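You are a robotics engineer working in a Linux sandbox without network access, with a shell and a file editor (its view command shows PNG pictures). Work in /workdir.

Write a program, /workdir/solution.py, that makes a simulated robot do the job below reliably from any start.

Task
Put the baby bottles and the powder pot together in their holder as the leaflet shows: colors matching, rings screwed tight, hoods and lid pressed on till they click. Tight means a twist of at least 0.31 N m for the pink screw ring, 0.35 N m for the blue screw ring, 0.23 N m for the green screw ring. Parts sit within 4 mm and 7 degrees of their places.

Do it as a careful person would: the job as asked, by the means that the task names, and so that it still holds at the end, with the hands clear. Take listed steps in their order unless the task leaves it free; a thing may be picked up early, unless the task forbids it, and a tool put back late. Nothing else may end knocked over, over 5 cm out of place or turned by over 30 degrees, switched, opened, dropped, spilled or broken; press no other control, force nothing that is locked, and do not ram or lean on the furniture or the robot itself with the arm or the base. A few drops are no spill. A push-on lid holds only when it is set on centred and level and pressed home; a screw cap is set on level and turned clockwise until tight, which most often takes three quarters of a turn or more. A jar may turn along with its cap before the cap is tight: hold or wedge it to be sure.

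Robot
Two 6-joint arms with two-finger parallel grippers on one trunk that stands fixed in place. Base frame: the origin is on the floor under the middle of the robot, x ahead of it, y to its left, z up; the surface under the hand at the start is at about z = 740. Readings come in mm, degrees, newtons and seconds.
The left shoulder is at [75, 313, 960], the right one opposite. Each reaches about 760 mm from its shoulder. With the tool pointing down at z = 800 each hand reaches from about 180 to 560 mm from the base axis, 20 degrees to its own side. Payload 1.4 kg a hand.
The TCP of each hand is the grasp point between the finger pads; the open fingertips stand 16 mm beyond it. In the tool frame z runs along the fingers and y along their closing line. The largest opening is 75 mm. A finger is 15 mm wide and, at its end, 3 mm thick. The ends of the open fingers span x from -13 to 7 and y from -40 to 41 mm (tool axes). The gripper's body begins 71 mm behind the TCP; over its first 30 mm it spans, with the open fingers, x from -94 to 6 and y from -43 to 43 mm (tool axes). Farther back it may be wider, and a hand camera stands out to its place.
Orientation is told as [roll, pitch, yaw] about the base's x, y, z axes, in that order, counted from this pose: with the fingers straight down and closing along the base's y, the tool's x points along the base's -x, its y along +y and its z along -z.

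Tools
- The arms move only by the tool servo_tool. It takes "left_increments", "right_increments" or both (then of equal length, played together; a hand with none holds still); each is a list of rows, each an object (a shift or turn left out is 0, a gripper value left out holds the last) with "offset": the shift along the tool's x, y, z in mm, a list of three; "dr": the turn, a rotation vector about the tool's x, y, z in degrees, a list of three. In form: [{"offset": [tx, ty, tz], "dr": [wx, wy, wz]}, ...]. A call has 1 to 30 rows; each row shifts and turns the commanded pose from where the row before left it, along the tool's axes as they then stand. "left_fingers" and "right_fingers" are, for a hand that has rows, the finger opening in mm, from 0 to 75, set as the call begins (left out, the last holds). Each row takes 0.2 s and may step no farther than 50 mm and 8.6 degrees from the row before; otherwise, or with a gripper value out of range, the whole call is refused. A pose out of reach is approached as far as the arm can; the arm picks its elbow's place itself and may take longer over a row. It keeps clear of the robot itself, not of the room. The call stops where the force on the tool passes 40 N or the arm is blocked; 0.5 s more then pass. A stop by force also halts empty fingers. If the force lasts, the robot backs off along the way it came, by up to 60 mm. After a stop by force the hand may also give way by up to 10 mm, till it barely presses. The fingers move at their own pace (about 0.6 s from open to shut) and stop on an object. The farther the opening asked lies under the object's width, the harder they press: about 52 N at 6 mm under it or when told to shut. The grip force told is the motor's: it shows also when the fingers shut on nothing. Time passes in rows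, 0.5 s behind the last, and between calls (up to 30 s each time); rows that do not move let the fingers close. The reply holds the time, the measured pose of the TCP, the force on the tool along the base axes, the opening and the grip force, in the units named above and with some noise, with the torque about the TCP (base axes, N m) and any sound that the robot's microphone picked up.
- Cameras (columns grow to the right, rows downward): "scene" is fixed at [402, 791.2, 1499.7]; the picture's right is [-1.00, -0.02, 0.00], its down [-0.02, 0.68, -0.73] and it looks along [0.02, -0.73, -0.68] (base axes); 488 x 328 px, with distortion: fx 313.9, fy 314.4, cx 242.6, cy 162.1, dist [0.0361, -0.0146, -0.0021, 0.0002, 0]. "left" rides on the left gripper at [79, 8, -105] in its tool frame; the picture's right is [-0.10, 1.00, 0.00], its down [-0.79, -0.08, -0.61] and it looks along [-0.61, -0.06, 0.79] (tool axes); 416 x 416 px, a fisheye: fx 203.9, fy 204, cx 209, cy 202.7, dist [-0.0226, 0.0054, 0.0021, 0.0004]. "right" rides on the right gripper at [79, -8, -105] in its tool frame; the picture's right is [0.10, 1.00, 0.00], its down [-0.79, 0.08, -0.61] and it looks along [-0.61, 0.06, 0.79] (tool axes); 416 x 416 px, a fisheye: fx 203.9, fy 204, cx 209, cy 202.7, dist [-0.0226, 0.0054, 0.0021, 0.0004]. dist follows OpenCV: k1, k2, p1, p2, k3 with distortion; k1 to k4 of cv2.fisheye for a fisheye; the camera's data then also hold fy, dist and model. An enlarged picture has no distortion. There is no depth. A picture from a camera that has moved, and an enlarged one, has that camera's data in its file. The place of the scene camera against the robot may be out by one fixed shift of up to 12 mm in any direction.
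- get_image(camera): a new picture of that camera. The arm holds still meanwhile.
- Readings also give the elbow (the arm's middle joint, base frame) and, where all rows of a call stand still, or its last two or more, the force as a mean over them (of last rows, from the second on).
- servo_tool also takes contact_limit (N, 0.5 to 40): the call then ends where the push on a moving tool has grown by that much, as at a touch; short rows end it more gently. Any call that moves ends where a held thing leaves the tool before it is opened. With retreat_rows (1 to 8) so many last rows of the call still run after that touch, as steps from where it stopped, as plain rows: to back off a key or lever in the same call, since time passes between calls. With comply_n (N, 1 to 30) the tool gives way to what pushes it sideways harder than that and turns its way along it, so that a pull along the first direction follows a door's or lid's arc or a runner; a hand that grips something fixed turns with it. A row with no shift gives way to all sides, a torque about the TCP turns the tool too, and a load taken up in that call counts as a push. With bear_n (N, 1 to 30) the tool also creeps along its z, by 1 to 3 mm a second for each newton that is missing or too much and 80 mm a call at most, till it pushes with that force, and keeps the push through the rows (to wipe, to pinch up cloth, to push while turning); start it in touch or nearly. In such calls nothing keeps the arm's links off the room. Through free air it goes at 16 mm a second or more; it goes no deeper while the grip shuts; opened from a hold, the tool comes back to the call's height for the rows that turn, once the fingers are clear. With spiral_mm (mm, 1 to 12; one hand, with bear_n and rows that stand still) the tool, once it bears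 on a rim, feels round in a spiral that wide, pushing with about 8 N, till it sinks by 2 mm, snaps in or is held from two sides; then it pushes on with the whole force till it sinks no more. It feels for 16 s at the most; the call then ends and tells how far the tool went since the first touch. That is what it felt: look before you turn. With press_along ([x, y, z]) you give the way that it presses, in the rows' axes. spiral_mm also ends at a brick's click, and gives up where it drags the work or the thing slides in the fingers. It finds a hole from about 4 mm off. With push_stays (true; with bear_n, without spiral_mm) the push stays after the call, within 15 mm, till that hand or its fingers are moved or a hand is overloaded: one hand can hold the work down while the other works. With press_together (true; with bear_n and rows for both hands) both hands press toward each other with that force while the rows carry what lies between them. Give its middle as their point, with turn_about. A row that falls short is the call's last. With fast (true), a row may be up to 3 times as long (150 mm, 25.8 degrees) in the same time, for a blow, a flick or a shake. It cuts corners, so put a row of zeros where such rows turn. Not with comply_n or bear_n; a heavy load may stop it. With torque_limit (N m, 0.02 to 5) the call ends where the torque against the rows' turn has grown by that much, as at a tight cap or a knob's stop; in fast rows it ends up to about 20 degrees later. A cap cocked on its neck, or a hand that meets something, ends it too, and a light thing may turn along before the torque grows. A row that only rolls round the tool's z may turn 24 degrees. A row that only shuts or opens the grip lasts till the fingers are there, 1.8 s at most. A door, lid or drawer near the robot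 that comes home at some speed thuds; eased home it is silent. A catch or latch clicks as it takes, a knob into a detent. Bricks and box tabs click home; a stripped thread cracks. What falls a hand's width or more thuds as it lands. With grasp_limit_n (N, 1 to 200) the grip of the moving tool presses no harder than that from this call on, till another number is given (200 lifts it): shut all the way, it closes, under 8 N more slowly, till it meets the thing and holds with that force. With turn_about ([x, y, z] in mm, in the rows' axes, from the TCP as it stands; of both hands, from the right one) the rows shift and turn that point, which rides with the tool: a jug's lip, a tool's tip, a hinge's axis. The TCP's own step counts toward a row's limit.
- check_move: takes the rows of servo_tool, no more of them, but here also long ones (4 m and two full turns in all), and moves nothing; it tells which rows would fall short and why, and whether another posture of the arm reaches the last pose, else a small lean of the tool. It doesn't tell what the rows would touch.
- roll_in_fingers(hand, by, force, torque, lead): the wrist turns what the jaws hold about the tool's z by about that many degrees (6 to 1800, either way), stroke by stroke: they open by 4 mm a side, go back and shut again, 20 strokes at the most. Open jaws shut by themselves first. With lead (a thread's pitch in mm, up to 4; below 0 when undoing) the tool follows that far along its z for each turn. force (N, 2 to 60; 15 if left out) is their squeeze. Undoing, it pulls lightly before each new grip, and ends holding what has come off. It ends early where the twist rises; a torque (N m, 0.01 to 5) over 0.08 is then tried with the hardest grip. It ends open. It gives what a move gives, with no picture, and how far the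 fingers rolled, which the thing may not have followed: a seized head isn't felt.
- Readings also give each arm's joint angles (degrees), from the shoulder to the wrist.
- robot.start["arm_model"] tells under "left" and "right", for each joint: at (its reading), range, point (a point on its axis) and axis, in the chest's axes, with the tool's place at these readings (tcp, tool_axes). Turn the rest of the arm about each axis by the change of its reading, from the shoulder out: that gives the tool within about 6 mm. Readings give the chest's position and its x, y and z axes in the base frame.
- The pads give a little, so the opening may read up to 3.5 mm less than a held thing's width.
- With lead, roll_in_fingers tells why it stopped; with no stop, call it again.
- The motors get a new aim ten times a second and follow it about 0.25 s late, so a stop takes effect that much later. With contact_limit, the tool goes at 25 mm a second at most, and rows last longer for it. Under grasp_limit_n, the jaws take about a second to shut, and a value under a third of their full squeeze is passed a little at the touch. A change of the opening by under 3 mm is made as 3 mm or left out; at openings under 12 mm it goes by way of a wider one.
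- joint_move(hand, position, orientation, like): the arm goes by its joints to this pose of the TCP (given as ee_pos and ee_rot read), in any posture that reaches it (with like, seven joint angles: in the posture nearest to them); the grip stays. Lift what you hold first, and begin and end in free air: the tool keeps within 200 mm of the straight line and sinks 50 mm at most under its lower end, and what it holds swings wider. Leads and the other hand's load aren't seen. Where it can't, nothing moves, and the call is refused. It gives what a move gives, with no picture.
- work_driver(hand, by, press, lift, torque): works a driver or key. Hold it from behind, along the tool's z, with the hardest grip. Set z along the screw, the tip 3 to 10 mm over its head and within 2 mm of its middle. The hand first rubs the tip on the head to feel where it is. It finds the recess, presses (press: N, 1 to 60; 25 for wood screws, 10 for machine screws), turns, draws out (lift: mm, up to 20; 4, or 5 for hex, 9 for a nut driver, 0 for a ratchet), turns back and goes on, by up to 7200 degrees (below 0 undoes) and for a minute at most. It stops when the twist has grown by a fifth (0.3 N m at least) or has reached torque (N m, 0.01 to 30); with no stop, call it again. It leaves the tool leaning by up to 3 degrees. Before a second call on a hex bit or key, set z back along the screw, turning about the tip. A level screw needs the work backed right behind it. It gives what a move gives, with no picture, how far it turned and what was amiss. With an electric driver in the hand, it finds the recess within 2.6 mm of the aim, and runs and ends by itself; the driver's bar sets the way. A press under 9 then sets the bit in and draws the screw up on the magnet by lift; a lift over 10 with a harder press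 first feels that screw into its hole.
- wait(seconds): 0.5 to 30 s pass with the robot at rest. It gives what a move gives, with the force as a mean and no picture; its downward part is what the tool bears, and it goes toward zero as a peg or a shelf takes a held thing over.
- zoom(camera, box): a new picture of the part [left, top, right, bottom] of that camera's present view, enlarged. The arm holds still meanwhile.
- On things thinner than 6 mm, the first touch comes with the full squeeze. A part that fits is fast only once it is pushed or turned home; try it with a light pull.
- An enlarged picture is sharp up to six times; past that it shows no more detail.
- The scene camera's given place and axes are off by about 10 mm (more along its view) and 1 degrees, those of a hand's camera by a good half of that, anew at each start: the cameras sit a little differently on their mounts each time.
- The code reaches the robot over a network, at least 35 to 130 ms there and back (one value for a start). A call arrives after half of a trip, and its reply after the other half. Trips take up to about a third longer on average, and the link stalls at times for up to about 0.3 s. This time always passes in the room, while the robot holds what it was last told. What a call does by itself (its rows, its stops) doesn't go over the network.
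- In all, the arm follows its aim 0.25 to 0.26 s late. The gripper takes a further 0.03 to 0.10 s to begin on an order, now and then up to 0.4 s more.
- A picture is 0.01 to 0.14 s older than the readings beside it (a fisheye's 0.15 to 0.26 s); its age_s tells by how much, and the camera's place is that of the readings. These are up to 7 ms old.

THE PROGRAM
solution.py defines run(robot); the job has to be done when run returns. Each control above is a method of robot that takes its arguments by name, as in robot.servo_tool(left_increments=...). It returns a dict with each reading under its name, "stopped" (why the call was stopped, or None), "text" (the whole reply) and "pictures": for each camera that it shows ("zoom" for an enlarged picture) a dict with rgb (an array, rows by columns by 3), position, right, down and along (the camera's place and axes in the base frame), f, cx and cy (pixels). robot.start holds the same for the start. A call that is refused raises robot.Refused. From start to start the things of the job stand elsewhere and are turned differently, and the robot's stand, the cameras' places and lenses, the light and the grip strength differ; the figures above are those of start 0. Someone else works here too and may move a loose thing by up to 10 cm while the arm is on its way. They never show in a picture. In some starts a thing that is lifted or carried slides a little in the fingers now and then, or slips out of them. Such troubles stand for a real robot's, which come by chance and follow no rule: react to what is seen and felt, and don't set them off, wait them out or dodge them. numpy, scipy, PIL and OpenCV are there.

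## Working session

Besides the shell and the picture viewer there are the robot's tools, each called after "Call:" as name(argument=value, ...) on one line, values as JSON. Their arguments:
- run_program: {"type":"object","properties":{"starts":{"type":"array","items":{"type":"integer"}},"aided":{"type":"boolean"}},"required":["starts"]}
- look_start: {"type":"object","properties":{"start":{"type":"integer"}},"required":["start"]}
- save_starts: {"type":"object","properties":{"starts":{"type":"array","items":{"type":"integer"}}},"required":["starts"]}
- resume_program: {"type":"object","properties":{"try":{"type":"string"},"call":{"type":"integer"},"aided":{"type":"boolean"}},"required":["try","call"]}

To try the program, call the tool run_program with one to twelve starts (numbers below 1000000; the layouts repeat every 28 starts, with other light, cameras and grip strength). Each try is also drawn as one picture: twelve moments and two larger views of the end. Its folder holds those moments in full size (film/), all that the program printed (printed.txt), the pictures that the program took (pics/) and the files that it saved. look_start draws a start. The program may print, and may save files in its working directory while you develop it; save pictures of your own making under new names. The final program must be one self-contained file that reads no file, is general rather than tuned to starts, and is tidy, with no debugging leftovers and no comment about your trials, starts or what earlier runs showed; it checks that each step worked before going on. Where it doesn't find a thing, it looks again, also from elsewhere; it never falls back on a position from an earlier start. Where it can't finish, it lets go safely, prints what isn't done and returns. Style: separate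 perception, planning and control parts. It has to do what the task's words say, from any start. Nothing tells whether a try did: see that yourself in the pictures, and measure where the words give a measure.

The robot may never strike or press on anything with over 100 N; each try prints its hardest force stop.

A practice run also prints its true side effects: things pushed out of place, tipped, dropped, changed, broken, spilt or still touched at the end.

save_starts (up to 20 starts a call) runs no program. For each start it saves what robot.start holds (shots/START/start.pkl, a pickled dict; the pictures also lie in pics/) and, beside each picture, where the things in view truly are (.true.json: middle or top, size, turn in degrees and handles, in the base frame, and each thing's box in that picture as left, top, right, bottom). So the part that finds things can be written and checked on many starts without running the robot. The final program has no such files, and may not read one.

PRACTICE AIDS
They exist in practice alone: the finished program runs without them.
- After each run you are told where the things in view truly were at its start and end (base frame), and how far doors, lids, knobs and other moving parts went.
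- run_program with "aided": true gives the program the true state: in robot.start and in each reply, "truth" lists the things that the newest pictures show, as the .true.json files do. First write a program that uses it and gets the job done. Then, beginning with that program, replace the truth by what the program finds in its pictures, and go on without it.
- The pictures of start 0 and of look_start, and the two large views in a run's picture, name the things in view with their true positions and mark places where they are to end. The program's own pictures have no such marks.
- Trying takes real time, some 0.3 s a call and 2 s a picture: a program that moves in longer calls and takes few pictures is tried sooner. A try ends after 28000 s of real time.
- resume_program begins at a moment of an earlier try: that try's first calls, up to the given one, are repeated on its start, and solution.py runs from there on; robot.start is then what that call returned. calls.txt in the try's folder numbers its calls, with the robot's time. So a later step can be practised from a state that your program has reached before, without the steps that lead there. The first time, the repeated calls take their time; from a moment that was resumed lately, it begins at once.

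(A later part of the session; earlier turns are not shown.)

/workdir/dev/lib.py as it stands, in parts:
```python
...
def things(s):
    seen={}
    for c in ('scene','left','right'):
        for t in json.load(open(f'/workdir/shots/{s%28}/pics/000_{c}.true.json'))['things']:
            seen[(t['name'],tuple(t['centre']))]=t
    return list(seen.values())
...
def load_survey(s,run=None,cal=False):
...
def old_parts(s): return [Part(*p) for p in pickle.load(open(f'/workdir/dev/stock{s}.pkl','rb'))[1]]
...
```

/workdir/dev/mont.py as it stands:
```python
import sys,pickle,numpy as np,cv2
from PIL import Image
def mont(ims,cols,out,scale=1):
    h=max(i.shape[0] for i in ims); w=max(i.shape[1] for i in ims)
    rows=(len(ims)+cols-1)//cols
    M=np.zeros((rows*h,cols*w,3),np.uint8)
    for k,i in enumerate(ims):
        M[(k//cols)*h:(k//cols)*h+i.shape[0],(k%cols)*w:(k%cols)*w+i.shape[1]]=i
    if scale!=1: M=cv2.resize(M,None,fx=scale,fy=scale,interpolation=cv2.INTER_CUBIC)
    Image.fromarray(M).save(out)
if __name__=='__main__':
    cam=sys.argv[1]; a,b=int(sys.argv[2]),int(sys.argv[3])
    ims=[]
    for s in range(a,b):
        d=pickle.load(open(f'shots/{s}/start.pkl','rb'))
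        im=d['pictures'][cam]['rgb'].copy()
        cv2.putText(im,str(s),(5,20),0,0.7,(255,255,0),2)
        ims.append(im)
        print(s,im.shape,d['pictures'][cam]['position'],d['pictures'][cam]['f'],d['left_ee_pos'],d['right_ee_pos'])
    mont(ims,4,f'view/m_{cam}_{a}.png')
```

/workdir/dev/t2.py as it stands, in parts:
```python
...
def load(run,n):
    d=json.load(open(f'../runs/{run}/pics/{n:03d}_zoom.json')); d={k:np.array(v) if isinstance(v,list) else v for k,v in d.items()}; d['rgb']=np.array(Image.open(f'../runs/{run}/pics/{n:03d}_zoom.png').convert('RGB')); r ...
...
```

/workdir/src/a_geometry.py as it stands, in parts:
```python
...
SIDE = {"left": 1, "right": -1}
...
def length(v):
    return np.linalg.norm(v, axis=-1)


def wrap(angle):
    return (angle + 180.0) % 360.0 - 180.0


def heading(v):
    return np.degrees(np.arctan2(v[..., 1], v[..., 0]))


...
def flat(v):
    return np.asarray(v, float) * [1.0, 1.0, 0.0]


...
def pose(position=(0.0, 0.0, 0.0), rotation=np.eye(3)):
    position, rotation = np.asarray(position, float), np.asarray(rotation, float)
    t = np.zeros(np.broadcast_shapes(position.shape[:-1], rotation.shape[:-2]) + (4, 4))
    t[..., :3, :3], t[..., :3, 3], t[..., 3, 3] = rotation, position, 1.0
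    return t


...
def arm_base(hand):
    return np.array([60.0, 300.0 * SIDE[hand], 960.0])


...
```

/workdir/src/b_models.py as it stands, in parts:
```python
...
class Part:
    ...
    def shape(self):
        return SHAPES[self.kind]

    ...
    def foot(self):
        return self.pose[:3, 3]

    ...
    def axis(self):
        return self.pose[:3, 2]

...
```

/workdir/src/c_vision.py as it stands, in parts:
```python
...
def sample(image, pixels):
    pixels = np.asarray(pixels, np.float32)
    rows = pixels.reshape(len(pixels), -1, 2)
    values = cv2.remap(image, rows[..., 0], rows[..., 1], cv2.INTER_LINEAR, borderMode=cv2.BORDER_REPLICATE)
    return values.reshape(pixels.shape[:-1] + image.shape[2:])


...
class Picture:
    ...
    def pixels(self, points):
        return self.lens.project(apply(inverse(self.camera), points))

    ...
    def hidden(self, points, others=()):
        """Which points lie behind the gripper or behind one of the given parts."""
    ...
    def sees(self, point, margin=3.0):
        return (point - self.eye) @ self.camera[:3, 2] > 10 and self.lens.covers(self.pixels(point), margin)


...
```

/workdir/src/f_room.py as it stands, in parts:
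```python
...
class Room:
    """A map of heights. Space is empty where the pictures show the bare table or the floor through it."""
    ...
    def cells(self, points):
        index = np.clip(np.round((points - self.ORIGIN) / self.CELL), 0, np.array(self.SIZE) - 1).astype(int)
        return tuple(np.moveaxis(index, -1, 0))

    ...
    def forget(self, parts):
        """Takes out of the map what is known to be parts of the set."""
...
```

```bash
cd /workdir && cat src/e_search.py src/f_room.py src/i_control.py
```

```text
# =============================================================================
# Perception: finding the parts
# =============================================================================

# The ways in which a part rests: the tilt of its axis and the height of its origin over the table.
USUAL_RESTS = {"well": [(0, PLATE)], "vent": [(81, 3.6), (0, 10)]}
FALLEN_RESTS = {"bottle": [(90, 25.8)], "pot": [(90, 26)], "hood": [(90, 26), (180, 45)], "teat": [(110, 16.4)],
                "ring": [(90, 26), (180, 21.5)], "lid": [(180, 12)]}


@dataclass
class Sighting:
    """A part as one picture shows it, in the camera's frame."""
    picture: Picture
    kind: str
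    colour: str
    seen: np.ndarray
    score: float

    @property
    def part(self):
        return Part(self.kind, self.colour, self.picture.camera @ self.seen)


def resting_pose(spot, azimuth, tilt, height):
    return pose(flat(spot) + (TABLE + height) * Z, about(2, azimuth) @ about(1, tilt))


def patches(picture, part, view, thorough):
    """For each patch of the part's colour: its middle, or pixels all over it where it is larger than the part."""
    mask = ((picture.paint(part) > 0.5) & view).astype(np.uint8)
    _, labels, stats, middles = cv2.connectedComponentsWithStats(mask)
    for label in np.flatnonzero(stats[1:, cv2.CC_STAT_AREA] >= 12) + 1:
        pixel = picture.pixel_size(picture.on_level(middles[label], TABLE + 30))
        size = stats[label, cv2.CC_STAT_AREA] * pixel ** 2 / part.shape.patch
        seeds = middles[label][None][:int(0.2 < size < 2.6)]
        if size > 1.5 and thorough:
            step = int(12 / pixel) + 1
            seeds = np.vstack([seeds, step * np.argwhere(labels[::step, ::step] == label)[:, ::-1]])
        spots = picture.on_level(seeds, TABLE + 30)
        yield seeds[(spots[:, 0] > 100) & (spots[:, 0] < 900) & (np.abs(spots[:, 1]) < 950)]


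def guesses(picture, part, pixel, tilt, height):
    """The ways in which the part may rest at a tilt so that its colour shows at the pixel."""
    lying = 0 < tilt < 180
    for azimuth in range(0, 360, 15) if lying else [0]:
        rest = resting_pose(np.zeros(3), azimuth, tilt, height)
        mark = apply(rest, part.shape.mark)
        spot = picture.on_level(pixel, mark[2])
        bulge = 0.75 * part.shape.radius * (part.kind == "bottle" and not lying)
        yield part.at(shifted(rest, spot - mark + bulge * unit(flat(spot - picture.eye))))


def judge(picture, part, search, others=(), loose=6.0):
    """Fits a part near a guess and scores the fit from 0 to 1; loose tells how far its height may be off."""
    tilt = (3, 3, 10) if abs(part.axis[2]) < 0.9 else 0
    fit = fit_parts(picture, [part], search, (30, 30, loose), tilt, others)
    found = part.at(fit.motion @ part.pose)
    score = np.sqrt(fit.quality * overlap(picture, found, others)) * ramp(fit.share, 0.3, 0.7)
    return Sighting(picture, part.kind, part.colour, inverse(picture.camera) @ found.pose, float(score))


def detect(picture, wanted, known=(), thorough=False, fallen=False):
    """All that looks like one of the wanted (kind, colour) pairs and is none of the known parts."""
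    found, view = [], picture.open_view(known)
    for kind, colour in sorted(set(wanted)):
        part = Part(kind, colour, pose())
        rests = USUAL_RESTS.get(kind, [(0, 0)]) + fallen * FALLEN_RESTS.get(kind, [])
        for seeds, rest in itertools.product(patches(picture, part, view, thorough), rests):
            if 0 < rest[0] < 180 and len(seeds) > 8:
                seeds = seeds[::len(seeds) // 8]
            rough = [(overlap(picture, guess), guess) for seed in seeds for guess in guesses(picture, part, seed, *rest)]
            rough.sort(key=lambda item: -item[0])
            found += [judge(picture, guess, 14.0, known) for score, guess in rough[:1 + 3 * thorough] if score > 0.12]
    return [sighting for sighting in found if sighting.score > 0.3]


def calibrate(pictures, tracks):
    """Adjusts the arm models so that all sightings of each part agree, and tells where the parts' centres lie."""
    models = list(dict.fromkeys(picture.model for picture in pictures))
    sightings = [sighting for track in tracks for sighting in track]
    owner = np.repeat(np.arange(len(tracks)), [len(track) for track in tracks])
    hands = np.array([s.picture.model.hand for s in sightings])
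    q, slack = (np.array([getattr(s.picture, key) for s in sightings]) for key in ("q", "slack"))
    seen = np.array([apply(s.seen, SHAPES[s.kind].centre) for s in sightings])
    distance = length(seen)[:, None]
    doubt = np.array([[2.0 if s.kind in ("teat", "vent", "well") else 1.0] for s in sightings])
    spots = np.array([np.median([s.part.centre for s in track], 0) for track in tracks])
    kinds = [track[0].kind for track in tracks]
    levels = np.array([TABLE + SHAPES[kind].centre[2] + PLATE * (kind == "well") for kind in kinds])
    loose = np.array([100.0 if kind == "vent" else 0.5 for kind in kinds])
    size = len(ArmModel.USUAL)
    known = {}

    def cameras(model, terms):
        if (model.hand, terms.tobytes()) not in known:
            model.errors = model.USUAL + model.SPREAD * terms
            known[model.hand, terms.tobytes()] = model.tool(q, slack) @ model.mount * (hands == model.hand)[:, None, None]
        return known[model.hand, terms.tobytes()]

    def misfit(x):
        terms, centres = x[:len(models) * size], spots + x[len(models) * size:].reshape(-1, 3)
        camera = sum(cameras(model, own) for model, own in zip(models, terms.reshape(-1, size)))
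        expected = apply(inverse(camera), centres[owner][:, None])[:, 0]
        across = (unit(expected) - unit(seen)) * distance / (0.5 + 0.0015 * distance) / np.sqrt(doubt)
        deep = (length(expected)[:, None] / distance - 1) / (0.025 * doubt ** 2)
        return np.concatenate([across.ravel(), deep.ravel(), (centres[:, 2] - levels) / loose, terms])

    x = np.concatenate([(m.errors - m.USUAL) / m.SPREAD for m in models] + [np.zeros(spots.size)])
    for loss, scale in (("soft_l1", 3.0), ("cauchy", 2.5)):
        x = least_squares(misfit, x, loss=loss, f_scale=scale, max_nfev=25, ftol=1e-4).x
        known.clear()
    for model, terms in zip(models, x[:len(models) * size].reshape(-1, size)):
        model.errors = model.USUAL + model.SPREAD * terms
    for picture in pictures:
        picture.locate()
    return spots + x[len(models) * size:].reshape(-1, 3)


def gather(sightings, wanted, radius):
    """The best supported place for each wanted part, as lists of sightings; no two share a place."""
    centres = np.array([s.part.centre for s in sightings]).reshape(-1, 3)
    groups = []
    for seed, centre in zip(sightings, centres):
        near = [s for s, gap in zip(sightings, length(flat(centres - centre)))
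                if gap < radius and (s.kind, s.colour) == (seed.kind, seed.colour)]
        groups.append(list({id(s.picture): s for s in sorted(near, key=lambda s: s.score)}.values()))
    groups.sort(key=lambda group: -sum(s.score ** 4 for s in group))
    tracks, missing, taken = [], list(wanted), []
    for group in groups:
        centre = np.median([s.part.centre for s in group], 0)
        if (group[0].kind, group[0].colour) in missing and all(length(flat(centre - t)) > 28 for t in taken):
            missing.remove((group[0].kind, group[0].colour))
            tracks.append(group)
            taken.append(centre)
    return tracks


def merged(track, centre=None):
    """One part out of its sightings."""
    parts = [sighting.part for sighting in track]
    weights = np.array([s.score ** 4 / length(s.seen[:3, 3]) ** 2 for s in track])
    axes = np.array([part.axis for part in parts])
    leader = max(axes, key=lambda axis: weights[angle_between(axes, axis) < 20].sum())
    weights = weights * (angle_between(axes, leader) < 20)
    axis = unit(weights @ axes) if leader[2] < 0.9 else Z
    centre = weights @ np.array([part.centre for part in parts]) / weights.sum() if centre is None else centre
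    return parts[0].at(pose(centre - parts[0].shape.centre[2] * axis, align(Z, axis)))


def holder_wells(middle, azimuth):
    return [Part("well", colour, resting_pose(middle + offset * direction(azimuth), azimuth, 0, PLATE))
            for colour, offset in zip(WELL_ORDER, WELL_OFFSETS)]


def holder_through(wells):
    """All wells of the holder, from two or more of them that agree; none if there are no such."""
    for count in (4, 3, 2):
        for some in itertools.combinations(wells, count):
            offsets = np.array([WELL_OFFSETS[WELL_ORDER.index(well.colour)] for well in some])
            feet = np.array([flat(well.foot) for well in some])
            azimuth = heading((offsets - offsets.mean()) @ feet)
            middles = feet - np.outer(offsets, direction(azimuth))
            if np.ptp(offsets) > 0 and length(middles - middles.mean(0)).max() < 7:
                return holder_wells(middles.mean(0), azimuth)
    return []


def cross_check(pictures, parts, known=()):
    """Sightings of the parts in all the pictures that should show them."""
    sightings = [judge(picture, part, 5.0, [*known, *(p for p in parts if length(p.centre - part.centre) > 40)], 1.5)
                 for part in parts for picture in pictures
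                 if length(part.centre - picture.eye) < 620 and picture.sees(part.centre)]
    return [sighting for sighting in sightings if sighting.score > 0.42]


def seek(pictures, wanted, known, fallen):
    """Those of the wanted parts on which two or more of the pictures agree."""
    sightings = [s for picture in pictures for s in detect(picture, wanted, known, True, fallen)]
    leads = [merged(track) for track in gather(sightings, 4 * wanted, 16.0)]
    sightings = [sighting for lead in leads for sighting in cross_check(pictures, [lead], known)]
    return [merged(track) for track in gather(sightings, wanted, 16.0) if len(track) > 1]


def lacking(parts):
    wanted = list(KIT)
    for part in parts:
        wanted.remove((part.kind, part.colour))
    return wanted


def take_stock(pictures):
    """Calibrates the arms on the survey's pictures and tells where the parts are."""
    for model in {picture.model for picture in pictures}:
        model.tint = wood_tint([picture for picture in pictures if picture.model is model])
    sightings = [sighting for picture in pictures for sighting in detect(picture, KIT)]
    single = [item for item in KIT if KIT.count(item) == 1]
    for wanted, radius, least in ((single, 60.0, 0.55), (KIT, 20.0, 0.5)):
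        tracks = gather([s for s in sightings if s.score > least], wanted, radius)
        calibrate(pictures, [track for track in tracks if len(track) > 1])
    leads = [merged(track) for track in gather(sightings, KIT + 2 * [("teat", "amber")], 16.0)]
    tracks = [track for track in gather(cross_check(pictures, leads), KIT, 16.0) if len(track) > 1]
    parts = [merged(track, centre) for track, centre in zip(tracks, calibrate(pictures, tracks))]
    parts = holder_through([p for p in parts if p.kind == "well"]) + [p for p in parts if p.kind != "well"]
    return parts + seek(pictures, lacking(parts), parts, False)


# =============================================================================
# Perception: what else stands on the table
# =============================================================================

class Room:
    """A map of heights. Space is empty where the pictures show the bare table or the floor through it."""
    CELL = 5.0
    ORIGIN = np.array([50.0, -850.0, TABLE])
    SIZE = (180, 340, 72)

    def __init__(self, pictures, parts):
        self.ground = self.ORIGIN + self.CELL * np.moveaxis(np.indices(self.SIZE[:2] + (1,)), 0, -1)[:, :, 0]
        views = [picture.open_view(parts) for picture in pictures]
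        woods = [ndimage.binary_erosion(picture.colour("wood") > 0.5) for picture in pictures]
        hits, looks = self.votes(pictures, [np.logical_and(woods, views), views])
        labels, _ = ndimage.label(ndimage.binary_opening(hits >= np.maximum(2, 0.4 * looks), iterations=2))
        self.wood = labels == np.bincount(labels[labels > 0]).argmax()
        table = cv2.convexHull(np.argwhere(self.wood)[:, ::-1].astype(np.int32))
        table = cv2.fillConvexPoly(np.zeros(self.SIZE[:2], np.uint8), table, 1) > 0
        inner, bare = ndimage.binary_erosion(table, iterations=4), ndimage.binary_erosion(self.wood, iterations=3)
        clear, telling = [], []
        for picture, wood, view in zip(pictures, woods, views):
            pixels = picture.grid(1)
            behind = self.cells(picture.on_level(pixels, TABLE))[:2]
            beside = ~inner[behind] & (picture.rays(pixels)[..., 2] < -0.6) & (picture.colour("grey") > 0.5)
            clear.append(view & (wood | beside))
            telling.append(view & bare[behind])
        self.heights = self.carve(pictures, views, clear, telling)
        self.wood |= table & np.any([self.under(part, 25.0) for part in parts], 0)
        self.forget(parts)

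    def cells(self, points):
        index = np.clip(np.round((points - self.ORIGIN) / self.CELL), 0, np.array(self.SIZE) - 1).astype(int)
        return tuple(np.moveaxis(index, -1, 0))

    def votes(self, pictures, masks, height=0.0, where=True):
        """For each list of masks, one mask a picture: on how many of them each cell lies at a height."""
        rows, columns = np.nonzero(np.broadcast_to(where, self.SIZE[:2]))
        points = self.ground[rows, columns] + height * Z
        counts = np.zeros((len(masks),) + self.SIZE[:2], int)
        for picture, *own in zip(pictures, *masks):
            pixels = picture.pixels(points)
            shown = picture.lens.covers(pixels) & (length(points - picture.eye) < 750)
            u, v = np.round(pixels[shown]).astype(int).T
            counts[:, rows[shown], columns[shown]] += np.array([mask[v, u] for mask in own])
        return counts

    def carve(self, pictures, views, clear, telling):
        """A column is solid up to where it is first seen through, or as high as it hides bare table."""
        hiding = np.logical_and(telling, np.logical_not(clear))
        heights, base, solid = np.zeros(self.SIZE[:2]), True, True
        for height in np.arange(0.0, self.CELL * self.SIZE[2] - 60, 8.0):
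            hits, looks, hides, tells = self.votes(pictures, [clear, views, hiding, telling], height, base)
            solid = ndimage.binary_opening(solid & (hits < np.maximum(2, 0.3 * looks)) & (hits < looks), np.ones((2, 2)))
            tall = ndimage.binary_opening((hides > 0.8 * tells) & (tells > 1), np.ones((2, 2)))
            heights[solid | tall] = 1.1 * height + 4.0
            base = heights > 0
        return base * ndimage.grey_dilation(ndimage.grey_closing(heights, (4, 4)), (2, 2))

    def under(self, part, margin):
        """The cells over which a part lies."""
        spine = apply(part.pose, np.linspace(0, part.shape.height, 12)[:, None] * Z)
        radius = 8.0 if part.kind == "vent" and part.axis[2] < 0.9 else part.shape.reach
        return length(flat(self.ground[:, :, None] - spine)).min(-1) < radius + margin

    def forget(self, parts):
        """Takes out of the map what is known to be parts of the set."""
        for part in parts:
            post = part.foot[2] - TABLE + 55 if part.kind == "vent" and part.axis[2] > 0.9 else 0.0
            region = self.under(part, 6.0)
            self.heights[region] = np.minimum(self.heights[region], post)
        filled = self.CELL * np.arange(self.SIZE[2]) < self.heights[..., None] - 5.0
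        self.distances = (self.CELL * ndimage.distance_transform_edt(~filled) - self.CELL / 2).astype(np.float32)
        self.bare = self.CELL * ndimage.distance_transform_edt(self.wood & (self.heights == 0))

    def distance(self, points):
        return self.distances[self.cells(points)]

    def space(self, points):
        """How far the bare table reaches round each point."""
        return self.bare[self.cells(points)[:2]]


# =============================================================================
# Control
# =============================================================================

def read_pose(reply, hand):
    rotation = Rotation.from_euler("xyz", reply[hand + "_ee_rot"], degrees=True).as_matrix()
    return pose(reply[hand + "_ee_pos"], rotation @ DOWN)


def read_joints(reply, hand):
    """The joint angles, sharpened by the finer reading of the TCP."""
    q = np.delete(np.array(reply[hand + "_joint angles"], float), 2)
    told, reckoned = read_pose(reply, hand), forward(hand, q)
    miss = np.r_[told[:3, 3] - reckoned[:3, 3], turn_vector(told[:3, :3] @ reckoned[:3, :3].T)]
    weight = 1 / np.array([0.1, 0.1, 0.1, 0.07, 0.07, 0.07])
    slope = weight[:, None] * jacobian(hand, q)
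    return q + np.linalg.solve(slope.T @ slope + np.eye(6) / 0.06 ** 2, slope.T @ (weight * miss))


def rows_between(poses):
    steps = inverse(poses[:-1]) @ poses[1:]
    return [{"offset": step[:3, 3].tolist(), "dr": turn_vector(step[:3, :3]).tolist()} for step in steps]


class Arm:
    """One arm with its readings. Friction makes each joint trail its command, which is made up for here."""

    def __init__(self, body, hand):
        self.body, self.hand = body, hand
        reply = body.reply
        self.command = read_pose(reply, hand)
        self.model = ArmModel(hand, inverse(self.command) @ camera_pose(reply["pictures"][hand]))
        self.tint = wood_tint([reply["pictures"][hand]["rgb"]])
        self.q = read_joints(reply, hand)
        self.slack = np.zeros(6)
        self.trail = np.array([0.25, 0.7, 0.4, 0.55, 0.45, 0.5])
        self.droop = np.zeros(6)

    @property
    def tool(self):
        return self.model.tool(self.q, self.slack)

    @property
    def opening(self):
        return self.body.reply[self.hand + "_gripper_width"]

    @property
    def aim(self):
        """The joint angles that the motors are now told to hold."""
        q = inverse_kinematics(self.hand, self.command)
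        return np.where(np.isnan(q), self.q, q)

    def commands(self, path):
        """Commanded poses that lead the joints through the path, and the way that each joint last moves."""
        ways, way, turning = [], np.zeros(6), self.q.copy()
        for q in path:
            moved = (np.abs(q - turning) > 0.12) | ((q - turning) * way > 0)
            way = np.where(moved, np.sign(q - turning), way)
            turning = np.where(moved, q, turning)
            ways.append(way)
        aims = np.clip(path + self.droop + self.trail * np.array(ways), JOINT_MIN, JOINT_MAX)
        return forward(self.hand, aims), way

    def note(self, reply, way=None):
        q = read_joints(reply, self.hand)
        self.slack = np.clip(self.slack + (q - self.q) / 0.3, -1, 1)
        if way is not None:
            self.slack = np.where(way != 0, way, self.slack)
        self.q = q

    def learn(self, way):
        surprise = np.clip(self.aim - self.q - self.droop - self.trail * way, -0.8, 0.8) * (way != 0)
        self.droop += 0.15 * surprise
        self.trail = np.clip(self.trail + 0.15 * surprise * way, 0.1, 1.3)


class Body:
    """The robot's controls, with the state of both arms kept up to date."""

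    def __init__(self, robot):
        self.robot, self.reply = robot, robot.start
        self.arms = {hand: Arm(self, hand) for hand in SIDE}

    def call(self, control, ways=None, **arguments):
        reply = getattr(self.robot, control)(**arguments)
        if "left_ee_pos" in reply:
            self.reply = reply
            for hand, arm in self.arms.items():
                arm.note(reply, (ways or {}).get(hand))
        return reply

    def play(self, commands, ways=None, **options):
        """Plays lists of commanded poses, one list for each moving hand; tells why it stopped, if it did."""
        count = max(len(poses) for poses in commands.values())
        for first in range(0, count, 30):
            for hand, poses in commands.items():
                arm = self.arms[hand]
                part = poses[np.minimum(np.arange(first, min(first + 30, count)), len(poses) - 1)]
                options[hand + "_increments"] = rows_between(np.concatenate([arm.command[None], part]))
                arm.command = part[-1]
            stopped = self.call("servo_tool", ways, **options)["stopped"]
            if stopped:
                for hand in commands:
                    self.arms[hand].command = read_pose(self.reply, hand)
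                return stopped
        return None

    def move(self, routes, speed=36.0, **options):
        """Moves each hand through its list of joint angles, easing in and out."""
        commands, ways = {}, {}
        for hand, route in routes.items():
            arm = self.arms[hand]
            commands[hand], ways[hand] = arm.commands(paced(hand, np.vstack([arm.q, route]), speed))
        stopped = self.play(commands, ways, **options)
        if not stopped:
            for hand in routes:
                self.arms[hand].learn(ways[hand])
        return stopped


def paced(hand, route, speed):
    """Joint angles along a route, one set for each row of at most speed mm."""
    knots = np.linspace(0, len(route) - 1, 24 * (len(route) - 1) + 1)
    fine = np.stack([np.interp(knots, np.arange(len(route)), column) for column in route.T], 1)
    poses = forward(hand, fine)
    steps = inverse(poses[:-1]) @ poses[1:]
    cost = np.maximum(length(steps[:, :3, 3]), 6.0 * length(turn_vector(steps[:, :3, :3])))
    done = np.r_[0, np.cumsum(cost + 1e-6)]
    count = int(np.ceil(done[-1] / speed))
    count += min(count - 1, 2)
    pace = np.minimum(np.minimum(np.arange(1, count + 1), np.arange(count, 0, -1)), 3.0)
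    marks = np.cumsum(pace) / pace.sum() * done[-1]
    return np.stack([np.interp(marks, done, column) for column in fine.T], 1)
```

```bash
cd /workdir && cat dev/lib.py dev/pl.py dev/why.py exp/e6.py
```

```text
import glob,pickle,sys,json,time,os
for f in sorted(glob.glob('/workdir/src/[a-y]_*.py')): exec(compile(open(f).read(),f,'exec'))
np.set_printoptions(precision=2,suppress=True,linewidth=200)
from mont import mont
from PIL import Image
campose=camera_pose
def truth_parts(T):
    out=[]
    for t in T:
        n=t['name']; p=np.array(t['centre']); col=n.split()[0]; p0=np.array([p[0],p[1],t['foot_top_z'][0]])
        if 'holder' in n:
            for i,c in enumerate(WELL_ORDER): out.append(('well',c,pose(p0+direction(t['yaw'])*(i-1.5)*WELL_PITCH+PLATE*Z)))
        elif 'baby' in n: out.append(('bottle',col,pose(p0)))
        elif 'ring' in n: out.append(('ring',col,pose(p0)))
        elif 'hood' in n: out.append(('hood',col,pose(p0)))
        elif 'teat' in n: out.append(('teat','amber',pose(p0)))
        elif 'lid' in n: out.append(('lid','yellow',pose(p0)))
        elif 'pot' in n: out.append(('pot','cream',pose(p0)))
    return out
def draw(pic,parts,k=2,img=None,others=(),txt=None):
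    im=cv2.resize(np.clip(pic.rgb,0,255).astype(np.uint8),None,fx=k,fy=k,interpolation=cv2.INTER_CUBIC) if img is None else img
    for i,part in enumerate(parts):
        if not pic.sees(part.centre,-40): continue
        e=outline(pic,part,[p for p in others if p is not part])
        for p,c in zip(e.pixels,e.coloured):
            x,y=(p+.5)*k-.5; cv2.circle(im,(int(round(x*8)),int(round(y*8))),5,(255,0,0) if c else (0,255,255),-1,cv2.LINE_AA,3)
        if len(e.pixels) and txt: cv2.putText(im,txt[i],tuple((e.pixels.min(0)*k).astype(int)),0,0.4,(255,255,0))
    return im
def things(s):
    seen={}
    for c in ('scene','left','right'):
        for t in json.load(open(f'/workdir/shots/{s%28}/pics/000_{c}.true.json'))['things']:
            seen[(t['name'],tuple(t['centre']))]=t
    return list(seen.values())
class FakeArm: pass
def load_survey(s,run=None,cal=False):
    run=run or [r for r in ('011','023','024') if glob.glob(f'/workdir/runs/{r}_start{s}/log.pkl')][0]
    L=pickle.load(open(f'/workdir/runs/{run}_start{s}/log.pkl','rb')); pics=[]; arms={}
    for h in SIDE:
        l=[x for x in L if x['h']==h]; st=l[0]
        nominal=inverse(forward(h,st['q']))@camera_pose(st['pic'])
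        old=pickle.load(open(f'/workdir/dev/stock{s}.pkl','rb'))[0][h]
        a=FakeArm(); a.model=ArmModel(h,old[1]); a.nominal=nominal
        if cal: a.model.errors=old[0].copy()
        arms[h]=a
        for x in l:
            if x['tag']=='survey' or x['tag']=='start':
                a.q,a.slack,a.opening=x['q'],x['slack'],x['w']; pics.append(Picture(x['pic'],a))
    for a in arms.values(): a.model.tint=wood_tint([p for p in pics if p.model is a.model])
    return arms,pics
def truth_list(s):
    out=[(k,c,apply(p,SHAPES[k].centre)) for k,c,p in truth_parts(things(s))]
    for t in things(s):
        if 'vent' in t['name']: out.append(('vent','teal',np.array(t['centre'],float)))
    return out
def old_parts(s): return [Part(*p) for p in pickle.load(open(f'/workdir/dev/stock{s}.pkl','rb'))[1]]
def gauge(parts,s):
    """similarity-free offset field: returns function truth->model"""
    A=[];B=[]
    for p in parts:
        for k,c,x in truth_list(s):
            if (k,c)==(p.kind,p.colour) and k in('ring','hood','well','bottle','pot') and length(x-p.centre)<40: A.append(x[:2]);B.append(p.centre[:2])
    A,B=np.array(A),np.array(B); a,b=A.mean(0),B.mean(0); u,_,v=np.linalg.svd((B-b).T@(A-a)); R=np.eye(3); R[:2,:2]=u@v
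    return pose(np.r_[b,0]-R@np.r_[a,0],R)
from lib import *
def setup(s):
    arms,pics=load_survey(s,cal=True); P=old_parts(s); f=f'/workdir/dev/room{s}.pkl'
    if os.path.exists(f):
        room=Room.__new__(Room); room.__dict__=pickle.load(open(f,'rb')); room.forget(P)
    else:
        room=Room(pics,P); pickle.dump(room.__dict__|{'distances':None},open(f,'wb'))
    return Planner({h:a.model for h,a in arms.items()},room,P)
def lean_of(T): return np.degrees(np.arctan2(-T[2,0],-T[2,2]))*-1*-1
def simulate(s,verbose=False):
    t0=time.time(); pl=setup(s); log=[]; n=[0]; Q={h:pl.models[h].joints(pose([230,470*SIDE[h],1000],tool_rotation(0,0))) for h in SIDE}
    def do(c,tag):
        p=c.part; H=HANDLING[p.kind]; m=pl.models[c.hand]; T=p.frame@c.grasp; n[0]+=1
        load=pl.wells if p.kind=='well' else [p]
        a=m.joints(shifted(T,approach_height(p)*Z)); b=m.joints(shifted(c.end,(H.lift if c.goal.well else approach_height(c.goal))*Z))
        pl.route(c.hand,Q[c.hand],a,H.opening,pl.parts,np.zeros((0,3)))
        pl.route(c.hand,a,b,H.width,pl.others(*load),apply(inverse(T),np.vstack([x.skin for x in load]))); Q[c.hand]=b
        ln=lambda T:np.degrees(np.arcsin(-T[2,0]))
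        log.append('%s%s:%s%s(%d,%d|%.0f)'%(tag,c.hand[0].upper(),p.colour[0],p.kind,ln(T),ln(c.end),c.cost)+('' if c.goal.well else '>%d,%d'%tuple(c.goal.centre[:2])))
        M=c.goal.pose@inverse(p.pose)
        for x in load: x.pose=M@x.pose
        p.well=c.goal.well
    try:
        for _ in range(12):
            c=pl.holder_carry()
            if not c: break
            do(c,'h')
        for _ in range(12):
            c=pl.rescue()
            if not c: break
            do(c,'r')
        for kind in STEPS:
            while True:
                left=[p for p in pl.parts if p.kind==kind and p.loose]
                if not left: break
                p=min(left,key=lambda p:strain(p.centre).min()); hops=0
                while p.loose:
                    log.append('?'+p.name); c=pl.next_carry(p,hops); log.pop(); do(c,''); hops+=c.part is p
                    if n[0]>60: raise Mishap('loop')
                if kind=='ring':
                    h,st=pl.stroke(p); T,ax=pl.wedge(h,p,st); log.append('[%s %d@%d]'%(h[0],10*len(st)-10,np.degrees(np.arcsin(-st[0][2,0]))))
        res='ok'
    except Mishap as e: res='FAIL '+str(e)+' '+' '.join(log[-2:])
    print(s,res,n[0],'carries %.0fs'%(time.time()-t0),' '.join(l for l in log if verbose or 'well' in l or l[0]=='['),flush=True)
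    return pl
if __name__=='__main__':
    for s in map(int,sys.argv[2:]): simulate(s,sys.argv[1]=='v')
from pl import *
for s in map(int,sys.argv[1:]):
    pl=setup(s)
    for p in pl.parts:
        if p.kind=='well': continue
        c=min(v.min() for v in pl.picks(p,pl.others(p)).values())
        if c<7: continue
        H=HANDLING[p.kind]; tools=(p.frame@H.grasps).reshape(-1,4,4); best=None
        for h in SIDE:
            q=pl.models[h].joints(tools); hi=pl.models[h].joints(shifted(tools,approach_height(p)*Z)); ok=(np.minimum(joint_room(q),joint_room(hi))>2.5)&(abs(tools[:,2,1])<.4)&(q[:,2]>21)
            if not ok.any(): continue
            g=pl.gaps(h,q[ok],H.opening,pl.others(p)); g=np.vstack([g[:3],g[3:].min(0)]); i=g[:3].min(0).argmax()
            if best is None or g[:3,i].min()>best[0]: best=(g[:3,i].min(),h,g[:,i].round(1),round(np.degrees(np.arcsin(-tools[ok][i][2,0]))),ok.sum())
        print(s,p.name,p.centre.round(),'r',min(length(flat(p.centre-arm_base(h))) for h in SIDE).round(),'az',round(heading(p.axis)),'cost %.1f'%c,best and best[1:])

import pickle
np.set_printoptions(precision=2,suppress=True,linewidth=200)
# azimuth, reach of the TCP, height, lean of the wrist, roll
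SURVEY=[(0,260,1000,8,0),(20,250,1000,8,70),(35,300,1015,14,0),(22,470,1025,24,-70),(15,470,1025,24,80),(0,460,1025,20,0),(-15,470,1025,24,-80),(-22,470,1025,24,70),(-35,300,1015,14,0),(-20,250,1000,8,-70)]
def spose(h,az,r,z,lean,roll):
    R=tool_rotation(az,lean)@about(2,roll); p=flat(arm_base(h))+r*direction(az)+z*Z
    return inverse_kinematics(h,pose(p,R))
def run(robot):
    b=Body(robot); L=[]
    def keep(h,tag,pic):
        a=b.arms[h]; L.append(dict(h=h,tag=tag,pic=pic,q=a.q,slack=a.slack,w=a.opening,aim=a.aim))
    for h in SIDE: keep(h,'start',robot.start['pictures'][h])
    for i,v in enumerate(SURVEY):
        Q={h:spose(h,*v) for h in SIDE}
        st=b.move({h:[Q[h]] for h in SIDE})
        if st: print(st)
        if i==0:
            for w in (75,24):
                b.play({h:b.arms[h].command[None].repeat(3,0) for h in SIDE},left_fingers=w,right_fingers=w)
                for h in SIDE: keep(h,'finger',b.call('zoom',camera=h,box=[95,115,325,345])['pictures']['zoom'])
            b.play({h:b.arms[h].command[None].repeat(2,0) for h in SIDE},left_fingers=4,right_fingers=4)
        for h in SIDE: keep(h,'survey',b.call('get_image',camera=h)['pictures'][h]); L[-1]['goal']=Q[h]
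    pickle.dump(L,open('log.pkl','wb'))
```

View /workdir/start0/pics/000_scene.png

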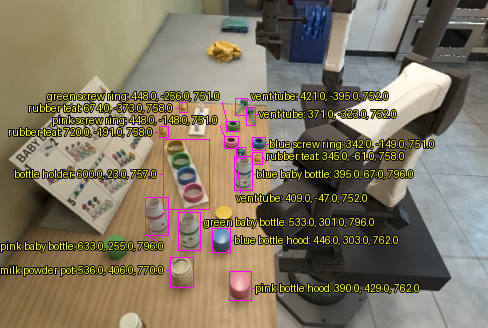

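```bash
cd /workdir && cat dev/mont.py dev/rm.py; cd dev; export OMP_NUM_THREADS=1 OPENBLAS_NUM_THREADS=1; python3 - <<'E'
from lib import *
for s in range(28):
    P=old_parts(s); T=things(s)
    w=[p for p in P if p.kind=='well']
    out='%2d holder(%d,%d)@%d '%(s,*np.mean([p.foot[:2] for p in w],0),heading(w[0].pose[:3,0]))
    for p in P:
        if p.kind=='vent':
            h=min(SIDE,key=lambda h:length(flat(p.centre-arm_base(h))))
            out+=' | V(%d,%d,%d) r%d rel%d%s'%(*p.centre,length(flat(p.centre-arm_base(h))),wrap(heading(p.axis)-heading(p.centre-arm_base(h))),' UP' if p.axis[2]>.9 else '')
    far=[(p.name,int(min(length(flat(p.centre-arm_base(h))) for h in SIDE))) for p in P if p.kind not in('well','vent')]
    print(out,[f for f in far if f[1]>640])
print([ (t['name'],t['centre'],t.get('size')) for t in things(0)])
E
```

```text
import sys,pickle,numpy as np,cv2
from PIL import Image
def mont(ims,cols,out,scale=1):
    h=max(i.shape[0] for i in ims); w=max(i.shape[1] for i in ims)
    rows=(len(ims)+cols-1)//cols
    M=np.zeros((rows*h,cols*w,3),np.uint8)
    for k,i in enumerate(ims):
        M[(k//cols)*h:(k//cols)*h+i.shape[0],(k%cols)*w:(k%cols)*w+i.shape[1]]=i
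    if scale!=1: M=cv2.resize(M,None,fx=scale,fy=scale,interpolation=cv2.INTER_CUBIC)
    Image.fromarray(M).save(out)
if __name__=='__main__':
    cam=sys.argv[1]; a,b=int(sys.argv[2]),int(sys.argv[3])
    ims=[]
    for s in range(a,b):
        d=pickle.load(open(f'shots/{s}/start.pkl','rb'))
        im=d['pictures'][cam]['rgb'].copy()
        cv2.putText(im,str(s),(5,20),0,0.7,(255,255,0),2)
        ims.append(im)
        print(s,im.shape,d['pictures'][cam]['position'],d['pictures'][cam]['f'],d['left_ee_pos'],d['right_ee_pos'])
    mont(ims,4,f'view/m_{cam}_{a}.png')
from lib import *
ims=[]
for s in map(int,sys.argv[1:]):
    arms,pics=load_survey(s,cal=True); P=old_parts(s); t=time.time(); room=Room(pics,P); print(s,'%.1f'%(time.time()-t),end='; ')
    pickle.dump(room.__dict__|{'distances':None},open(f'/workdir/dev/room{s}.pkl','wb'))
    h=room.heights; im=cv2.applyColorMap(np.clip(h*1.2,0,255).astype(np.uint8),cv2.COLORMAP_JET)[...,::-1].copy()
    im[h==0]=60; im[(h==0)&room.wood]=(200,170,120); im=cv2.resize(im[::-1,::-1],None,fx=2,fy=2,interpolation=cv2.INTER_NEAREST)
    for p in P:
        f=lambda x:(int((room.SIZE[1]-(x[1]+850)/5-.5)*2),int((room.SIZE[0]-(x[0]-50)/5-.5)*2))
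        cv2.circle(im,f(p.centre),int(p.shape.radius/2.5),(255,255,255),1); cv2.line(im,f(p.foot),f(p.centre),(255,255,255))
    cv2.putText(im,str(s),(5,25),0,0.9,(255,255,255),2); ims.append(im)
mont(ims,3,'/workdir/view/a.png')
 0 holder(599,21)@-65  | V(407,-85,757) r408 rel-122 | V(378,-359,758) r323 rel-66 | V(407,-430,759) r370 rel-91 [('green hood', 666), ('amber teat', 667)]
 1 holder(479,-33)@-90  | V(404,-379,757) r353 rel-31 | V(614,-246,758) r557 rel-69 | V(651,-328,757) r592 rel48 []
 2 holder(462,16)@-88  | V(419,-191,757) r375 rel-48 | V(427,-327,757) r368 rel-170 | V(593,-431,759) r549 rel-77 []
 3 holder(461,-46)@-89  | V(327,-373,756) r277 rel65 | V(575,0,757) r596 rel-132 | V(534,-226,757) r480 rel129 [('blue ring', 678)]
 4 holder(470,-185)@-90  | V(379,-263,758) r321 rel96 | V(557,-105,756) r534 rel68 | V(601,-576,755) r607 rel-157 []
 5 holder(510,-116)@-177  | V(545,-355,757) r488 rel106 | V(380,-224,758) r329 rel-42 | V(737,-255,757) r678 rel-41 []
 6 holder(444,-66)@-94  | V(425,-251,758) r368 rel24 | V(587,27,756) r593 rel-162 | V(509,-315,765) r449 rel-172 []
 7 holder(732,-50)@-104  | V(507,-188,755) r461 rel165 | V(523,-316,758) r463 rel-46 | V(772,-272,755) r712 rel142 []
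 8 holder(401,-129)@-88  | V(365,-386,758) r317 rel-40 | V(220,-546,757) r294 rel-31 | V(423,-519,758) r424 rel-157 []
 9 holder(412,200)@0  | V(575,-215,756) r522 rel55 | V(210,12,758) r324 rel-54 | V(498,-110,835) r477 rel-23 UP []
10 holder(499,-95)@-89  | V(339,-247,759) r284 rel-23 | V(568,-528,757) r557 rel-92 | V(662,-113,757) r630 rel-81 []
11 holder(562,31)@-91  | V(479,-91,757) r468 rel-97 | V(445,-393,759) r396 rel27 | V(669,-395,757) r616 rel-80 [('blue ring', 719), ('pink bottle', 663), ('cream pot', 693)]
12 holder(577,-154)@84  | V(437,-391,758) r388 rel-47 | V(681,-346,755) r623 rel113 | V(671,-473,757) r635 rel-24 []
13 holder(531,-174)@-89  | V(330,-554,757) r371 rel-160 | V(634,-246,756) r576 rel-168 | V(573,-611,754) r600 rel-139 [('pink ring', 653), ('cream pot', 642)]
14 holder(504,-103)@-94  | V(414,-438,757) r380 rel-80 | V(285,-547,755) r334 rel170 | V(674,-311,753) r614 rel-116 []
15 holder(506,-194)@9  | V(361,-615,757) r436 rel-132 | V(588,-77,757) r573 rel-23 | V(528,-593,757) r553 rel83 [('blue hood', 709), ('amber teat', 649)]
16 holder(524,-78)@-89  | V(373,-381,759) r323 rel-18 | V(302,-383,758) r256 rel131 | V(587,-307,836) r527 rel0 UP [('blue ring', 677)]
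17 holder(534,-78)@-89  | V(359,-398,759) r315 rel-146 | V(668,-106,756) r638 rel0 | V(621,-532,756) r607 rel-127 [('cream pot', 646)]
18 holder(417,-124)@7  | V(430,-220,757) r378 rel83 | V(334,-527,758) r356 rel-57 | V(557,-529,758) r547 rel-50 []
19 holder(377,-84)@174  | V(552,14,757) r569 rel1 | V(578,-346,757) r520 rel30 | V(559,-275,758) r500 rel-65 []
20 holder(387,-205)@-88  | V(527,-268,755) r468 rel150 | V(547,-465,756) r514 rel128 | V(404,-503,757) r400 rel173 []
21 holder(501,-101)@1  | V(475,-376,759) r422 rel93 | V(521,-274,758) r461 rel173 | V(700,-108,756) r668 rel173 [('pink ring', 657)]
22 holder(479,-129)@-90  | V(434,-450,757) r403 rel151 | V(529,-301,757) r469 rel59 | V(637,-381,757) r583 rel40 [('blue hood', 704)]
23 holder(476,-60)@-93  | V(284,-60,756) r328 rel104 | V(652,-304,754) r592 rel124 | V(611,-256,836) r552 rel-4 UP []
24 holder(531,118)@-90  | V(317,-33,757) r370 rel-136 | V(398,-314,759) r338 rel-24 | V(647,-154,757) r605 rel-105 [('pink bottle', 714), ('amber teat', 666)]
25 holder(603,-159)@78  | V(439,-133,756) r414 rel155 | V(476,-325,757) r416 rel4 | V(655,-344,757) r597 rel84 []
26 holder(543,-75)@7  | V(474,-166,757) r435 rel111 | V(679,-303,757) r619 rel55 | V(618,-174,759) r571 rel79 []
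27 holder(530,-147)@-90  | V(378,-394,757) r332 rel-146 | V(417,-168,757) r380 rel-13 | V(593,-576,757) r600 rel-130 [('amber teat', 661)]
[('bottle holder', [600.0, 23.0, 757.0], [320.0, 80.0, 34.0]), ('pink baby bottle', [633.0, 255.0, 796.0], [52.0, 51.0, 112.0]), ('vent tube', [409.0, -47.0, 752.0], [35.0, 35.0, 100.0]), ('rubber teat', [674.0, -373.0, 758.0], [35.0, 35.0, 36.0]), ('blue baby bottle', [395.0, 67.0, 796.0], [52.0, 51.0, 112.0]), ('vent tube', [371.0, -323.0, 752.0], [35.0, 35.0, 100.0]), ('rubber teat', [345.0, -61.0, 758.0], [35.0, 35.0, 36.0]), ('green baby bottle', [533.0, 301.0, 796.0], [52.0, 51.0, 112.0]), ('vent tube', [421.0, -395.0, 752.0], [35.0, 35.0, 100.0]), ('rubber teat', [720.0, -191.0, 758.0], [35.0, 35.0, 36.0]), ('milk powder pot', [536.0, 406.0, 770.0], [52.0, 52.0, 61.0]), ('pink screw ring', [448.0, -148.0, 751.0], [52.0, 51.0, 22.0]), ('pink bottle hood', [390.0, 429.0, 762.0], [52.0, 52.0, 45.0]), ('blue screw ring', [342.0, -149.0, 751.0], [52.0, 51.0, 22.0]), ('blue bottle hood', [446.0, 303.0, 762.0], [52.0, 52.0, 45.0]), ('green screw ring', [448.0, -256.0, 751.0], [52.0, 51.0, 22.0])]
```

```bash
cd /workdir/dev; export OMP_NUM_THREADS=1 OPENBLAS_NUM_THREADS=1; cat > near.py <<'E'
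from lib import *
ims=[]
for a in sys.argv[1:]:
    s,x,y=map(int,a.split(','))
    arms,pics=load_survey(s,cal=True); c=np.array([x,y,750.])
    p=min([p for p in pics if p.sees(c,50) and not p.hidden(c[None])[0]],key=lambda p:length(p.eye-c))
    g=np.stack(np.meshgrid(np.arange(150,-150,-.8),np.arange(150,-150,-.8)),-1)[...,::-1]
    pts=np.concatenate([g+[x,y],np.full(g.shape[:2]+(1,),745.)],-1)
    im=np.clip(sample(p.rgb,p.pixels(pts)),0,255).astype(np.uint8)
    d=pickle.load(open(f'room{s}.pkl','rb')); room=Room.__new__(Room); room.__dict__=d; room.forget(old_parts(s))
    H=room.heights[room.cells(pts)[:2]]
    for lv,col in ((1,(0,255,0)),(30,(255,255,0)),(60,(255,0,0)),(120,(255,0,255))):
        cs,_=cv2.findContours((H>lv).astype(np.uint8),cv2.RETR_LIST,cv2.CHAIN_APPROX_NONE); cv2.drawContours(im,cs,-1,col,1)
    cv2.putText(im,str(s),(5,25),0,0.9,(255,255,255),2); ims.append(im)
mont(ims,4,'/workdir/view/a.png')
E
python3 near.py 2,593,-431 3,575,0 4,557,-105 6,509,-315 8,423,-519 12,681,-346 14,674,-311 21,700,-108 22,529,-301 23,611,-256 26,618,-174 27,620,-450
```

```text
(no output)
```

View /workdir/view/a.png

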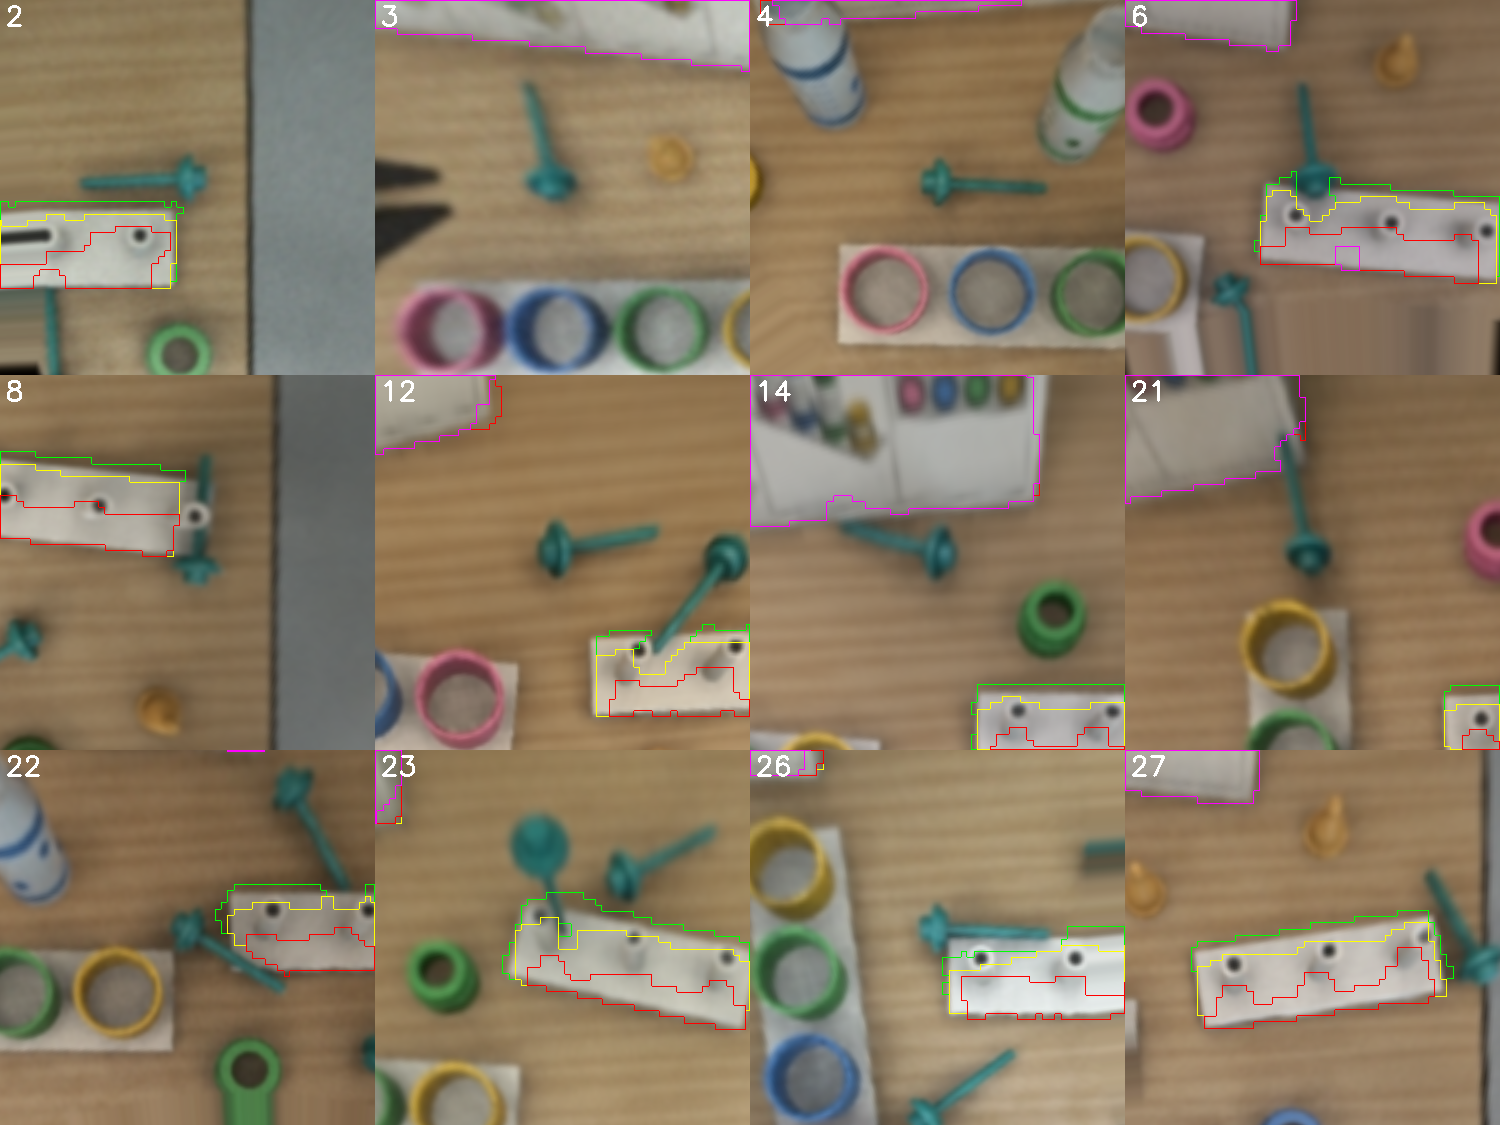

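```bash
cd /workdir/dev; export OMP_NUM_THREADS=1 OPENBLAS_NUM_THREADS=1; python3 - <<'E'
from lib import *
print(sorted({t['name'] for s in range(28) for t in things(s)}))
ims=[]
for s,c in ((8,[470,-430,760]),(26,[560,-260,760]),(6,[480,-390,760])):
    arms,pics=load_survey(s,cal=True); c=np.array(c,float)
    ps=sorted([p for p in pics if p.sees(c,60) and not p.hidden(c[None])[0]],key=lambda p:length(p.eye-c))
    for p in ps[:7:2]:
        u,v=p.pixels(c).astype(int); im=cv2.getRectSubPix(np.clip(p.rgb,0,255).astype(np.uint8),(190,190),(float(u),float(v)))
        ims.append(cv2.resize(im,None,fx=2,fy=2,interpolation=cv2.INTER_CUBIC))
mont(ims,4,'/workdir/view/a.png')
E
```

```text
['blue baby bottle', 'blue bottle hood', 'blue screw ring', 'bottle holder', 'green baby bottle', 'green bottle hood', 'green screw ring', 'milk powder pot', 'pink baby bottle', 'pink bottle hood', 'pink screw ring', 'rubber teat', 'vent tube']
```

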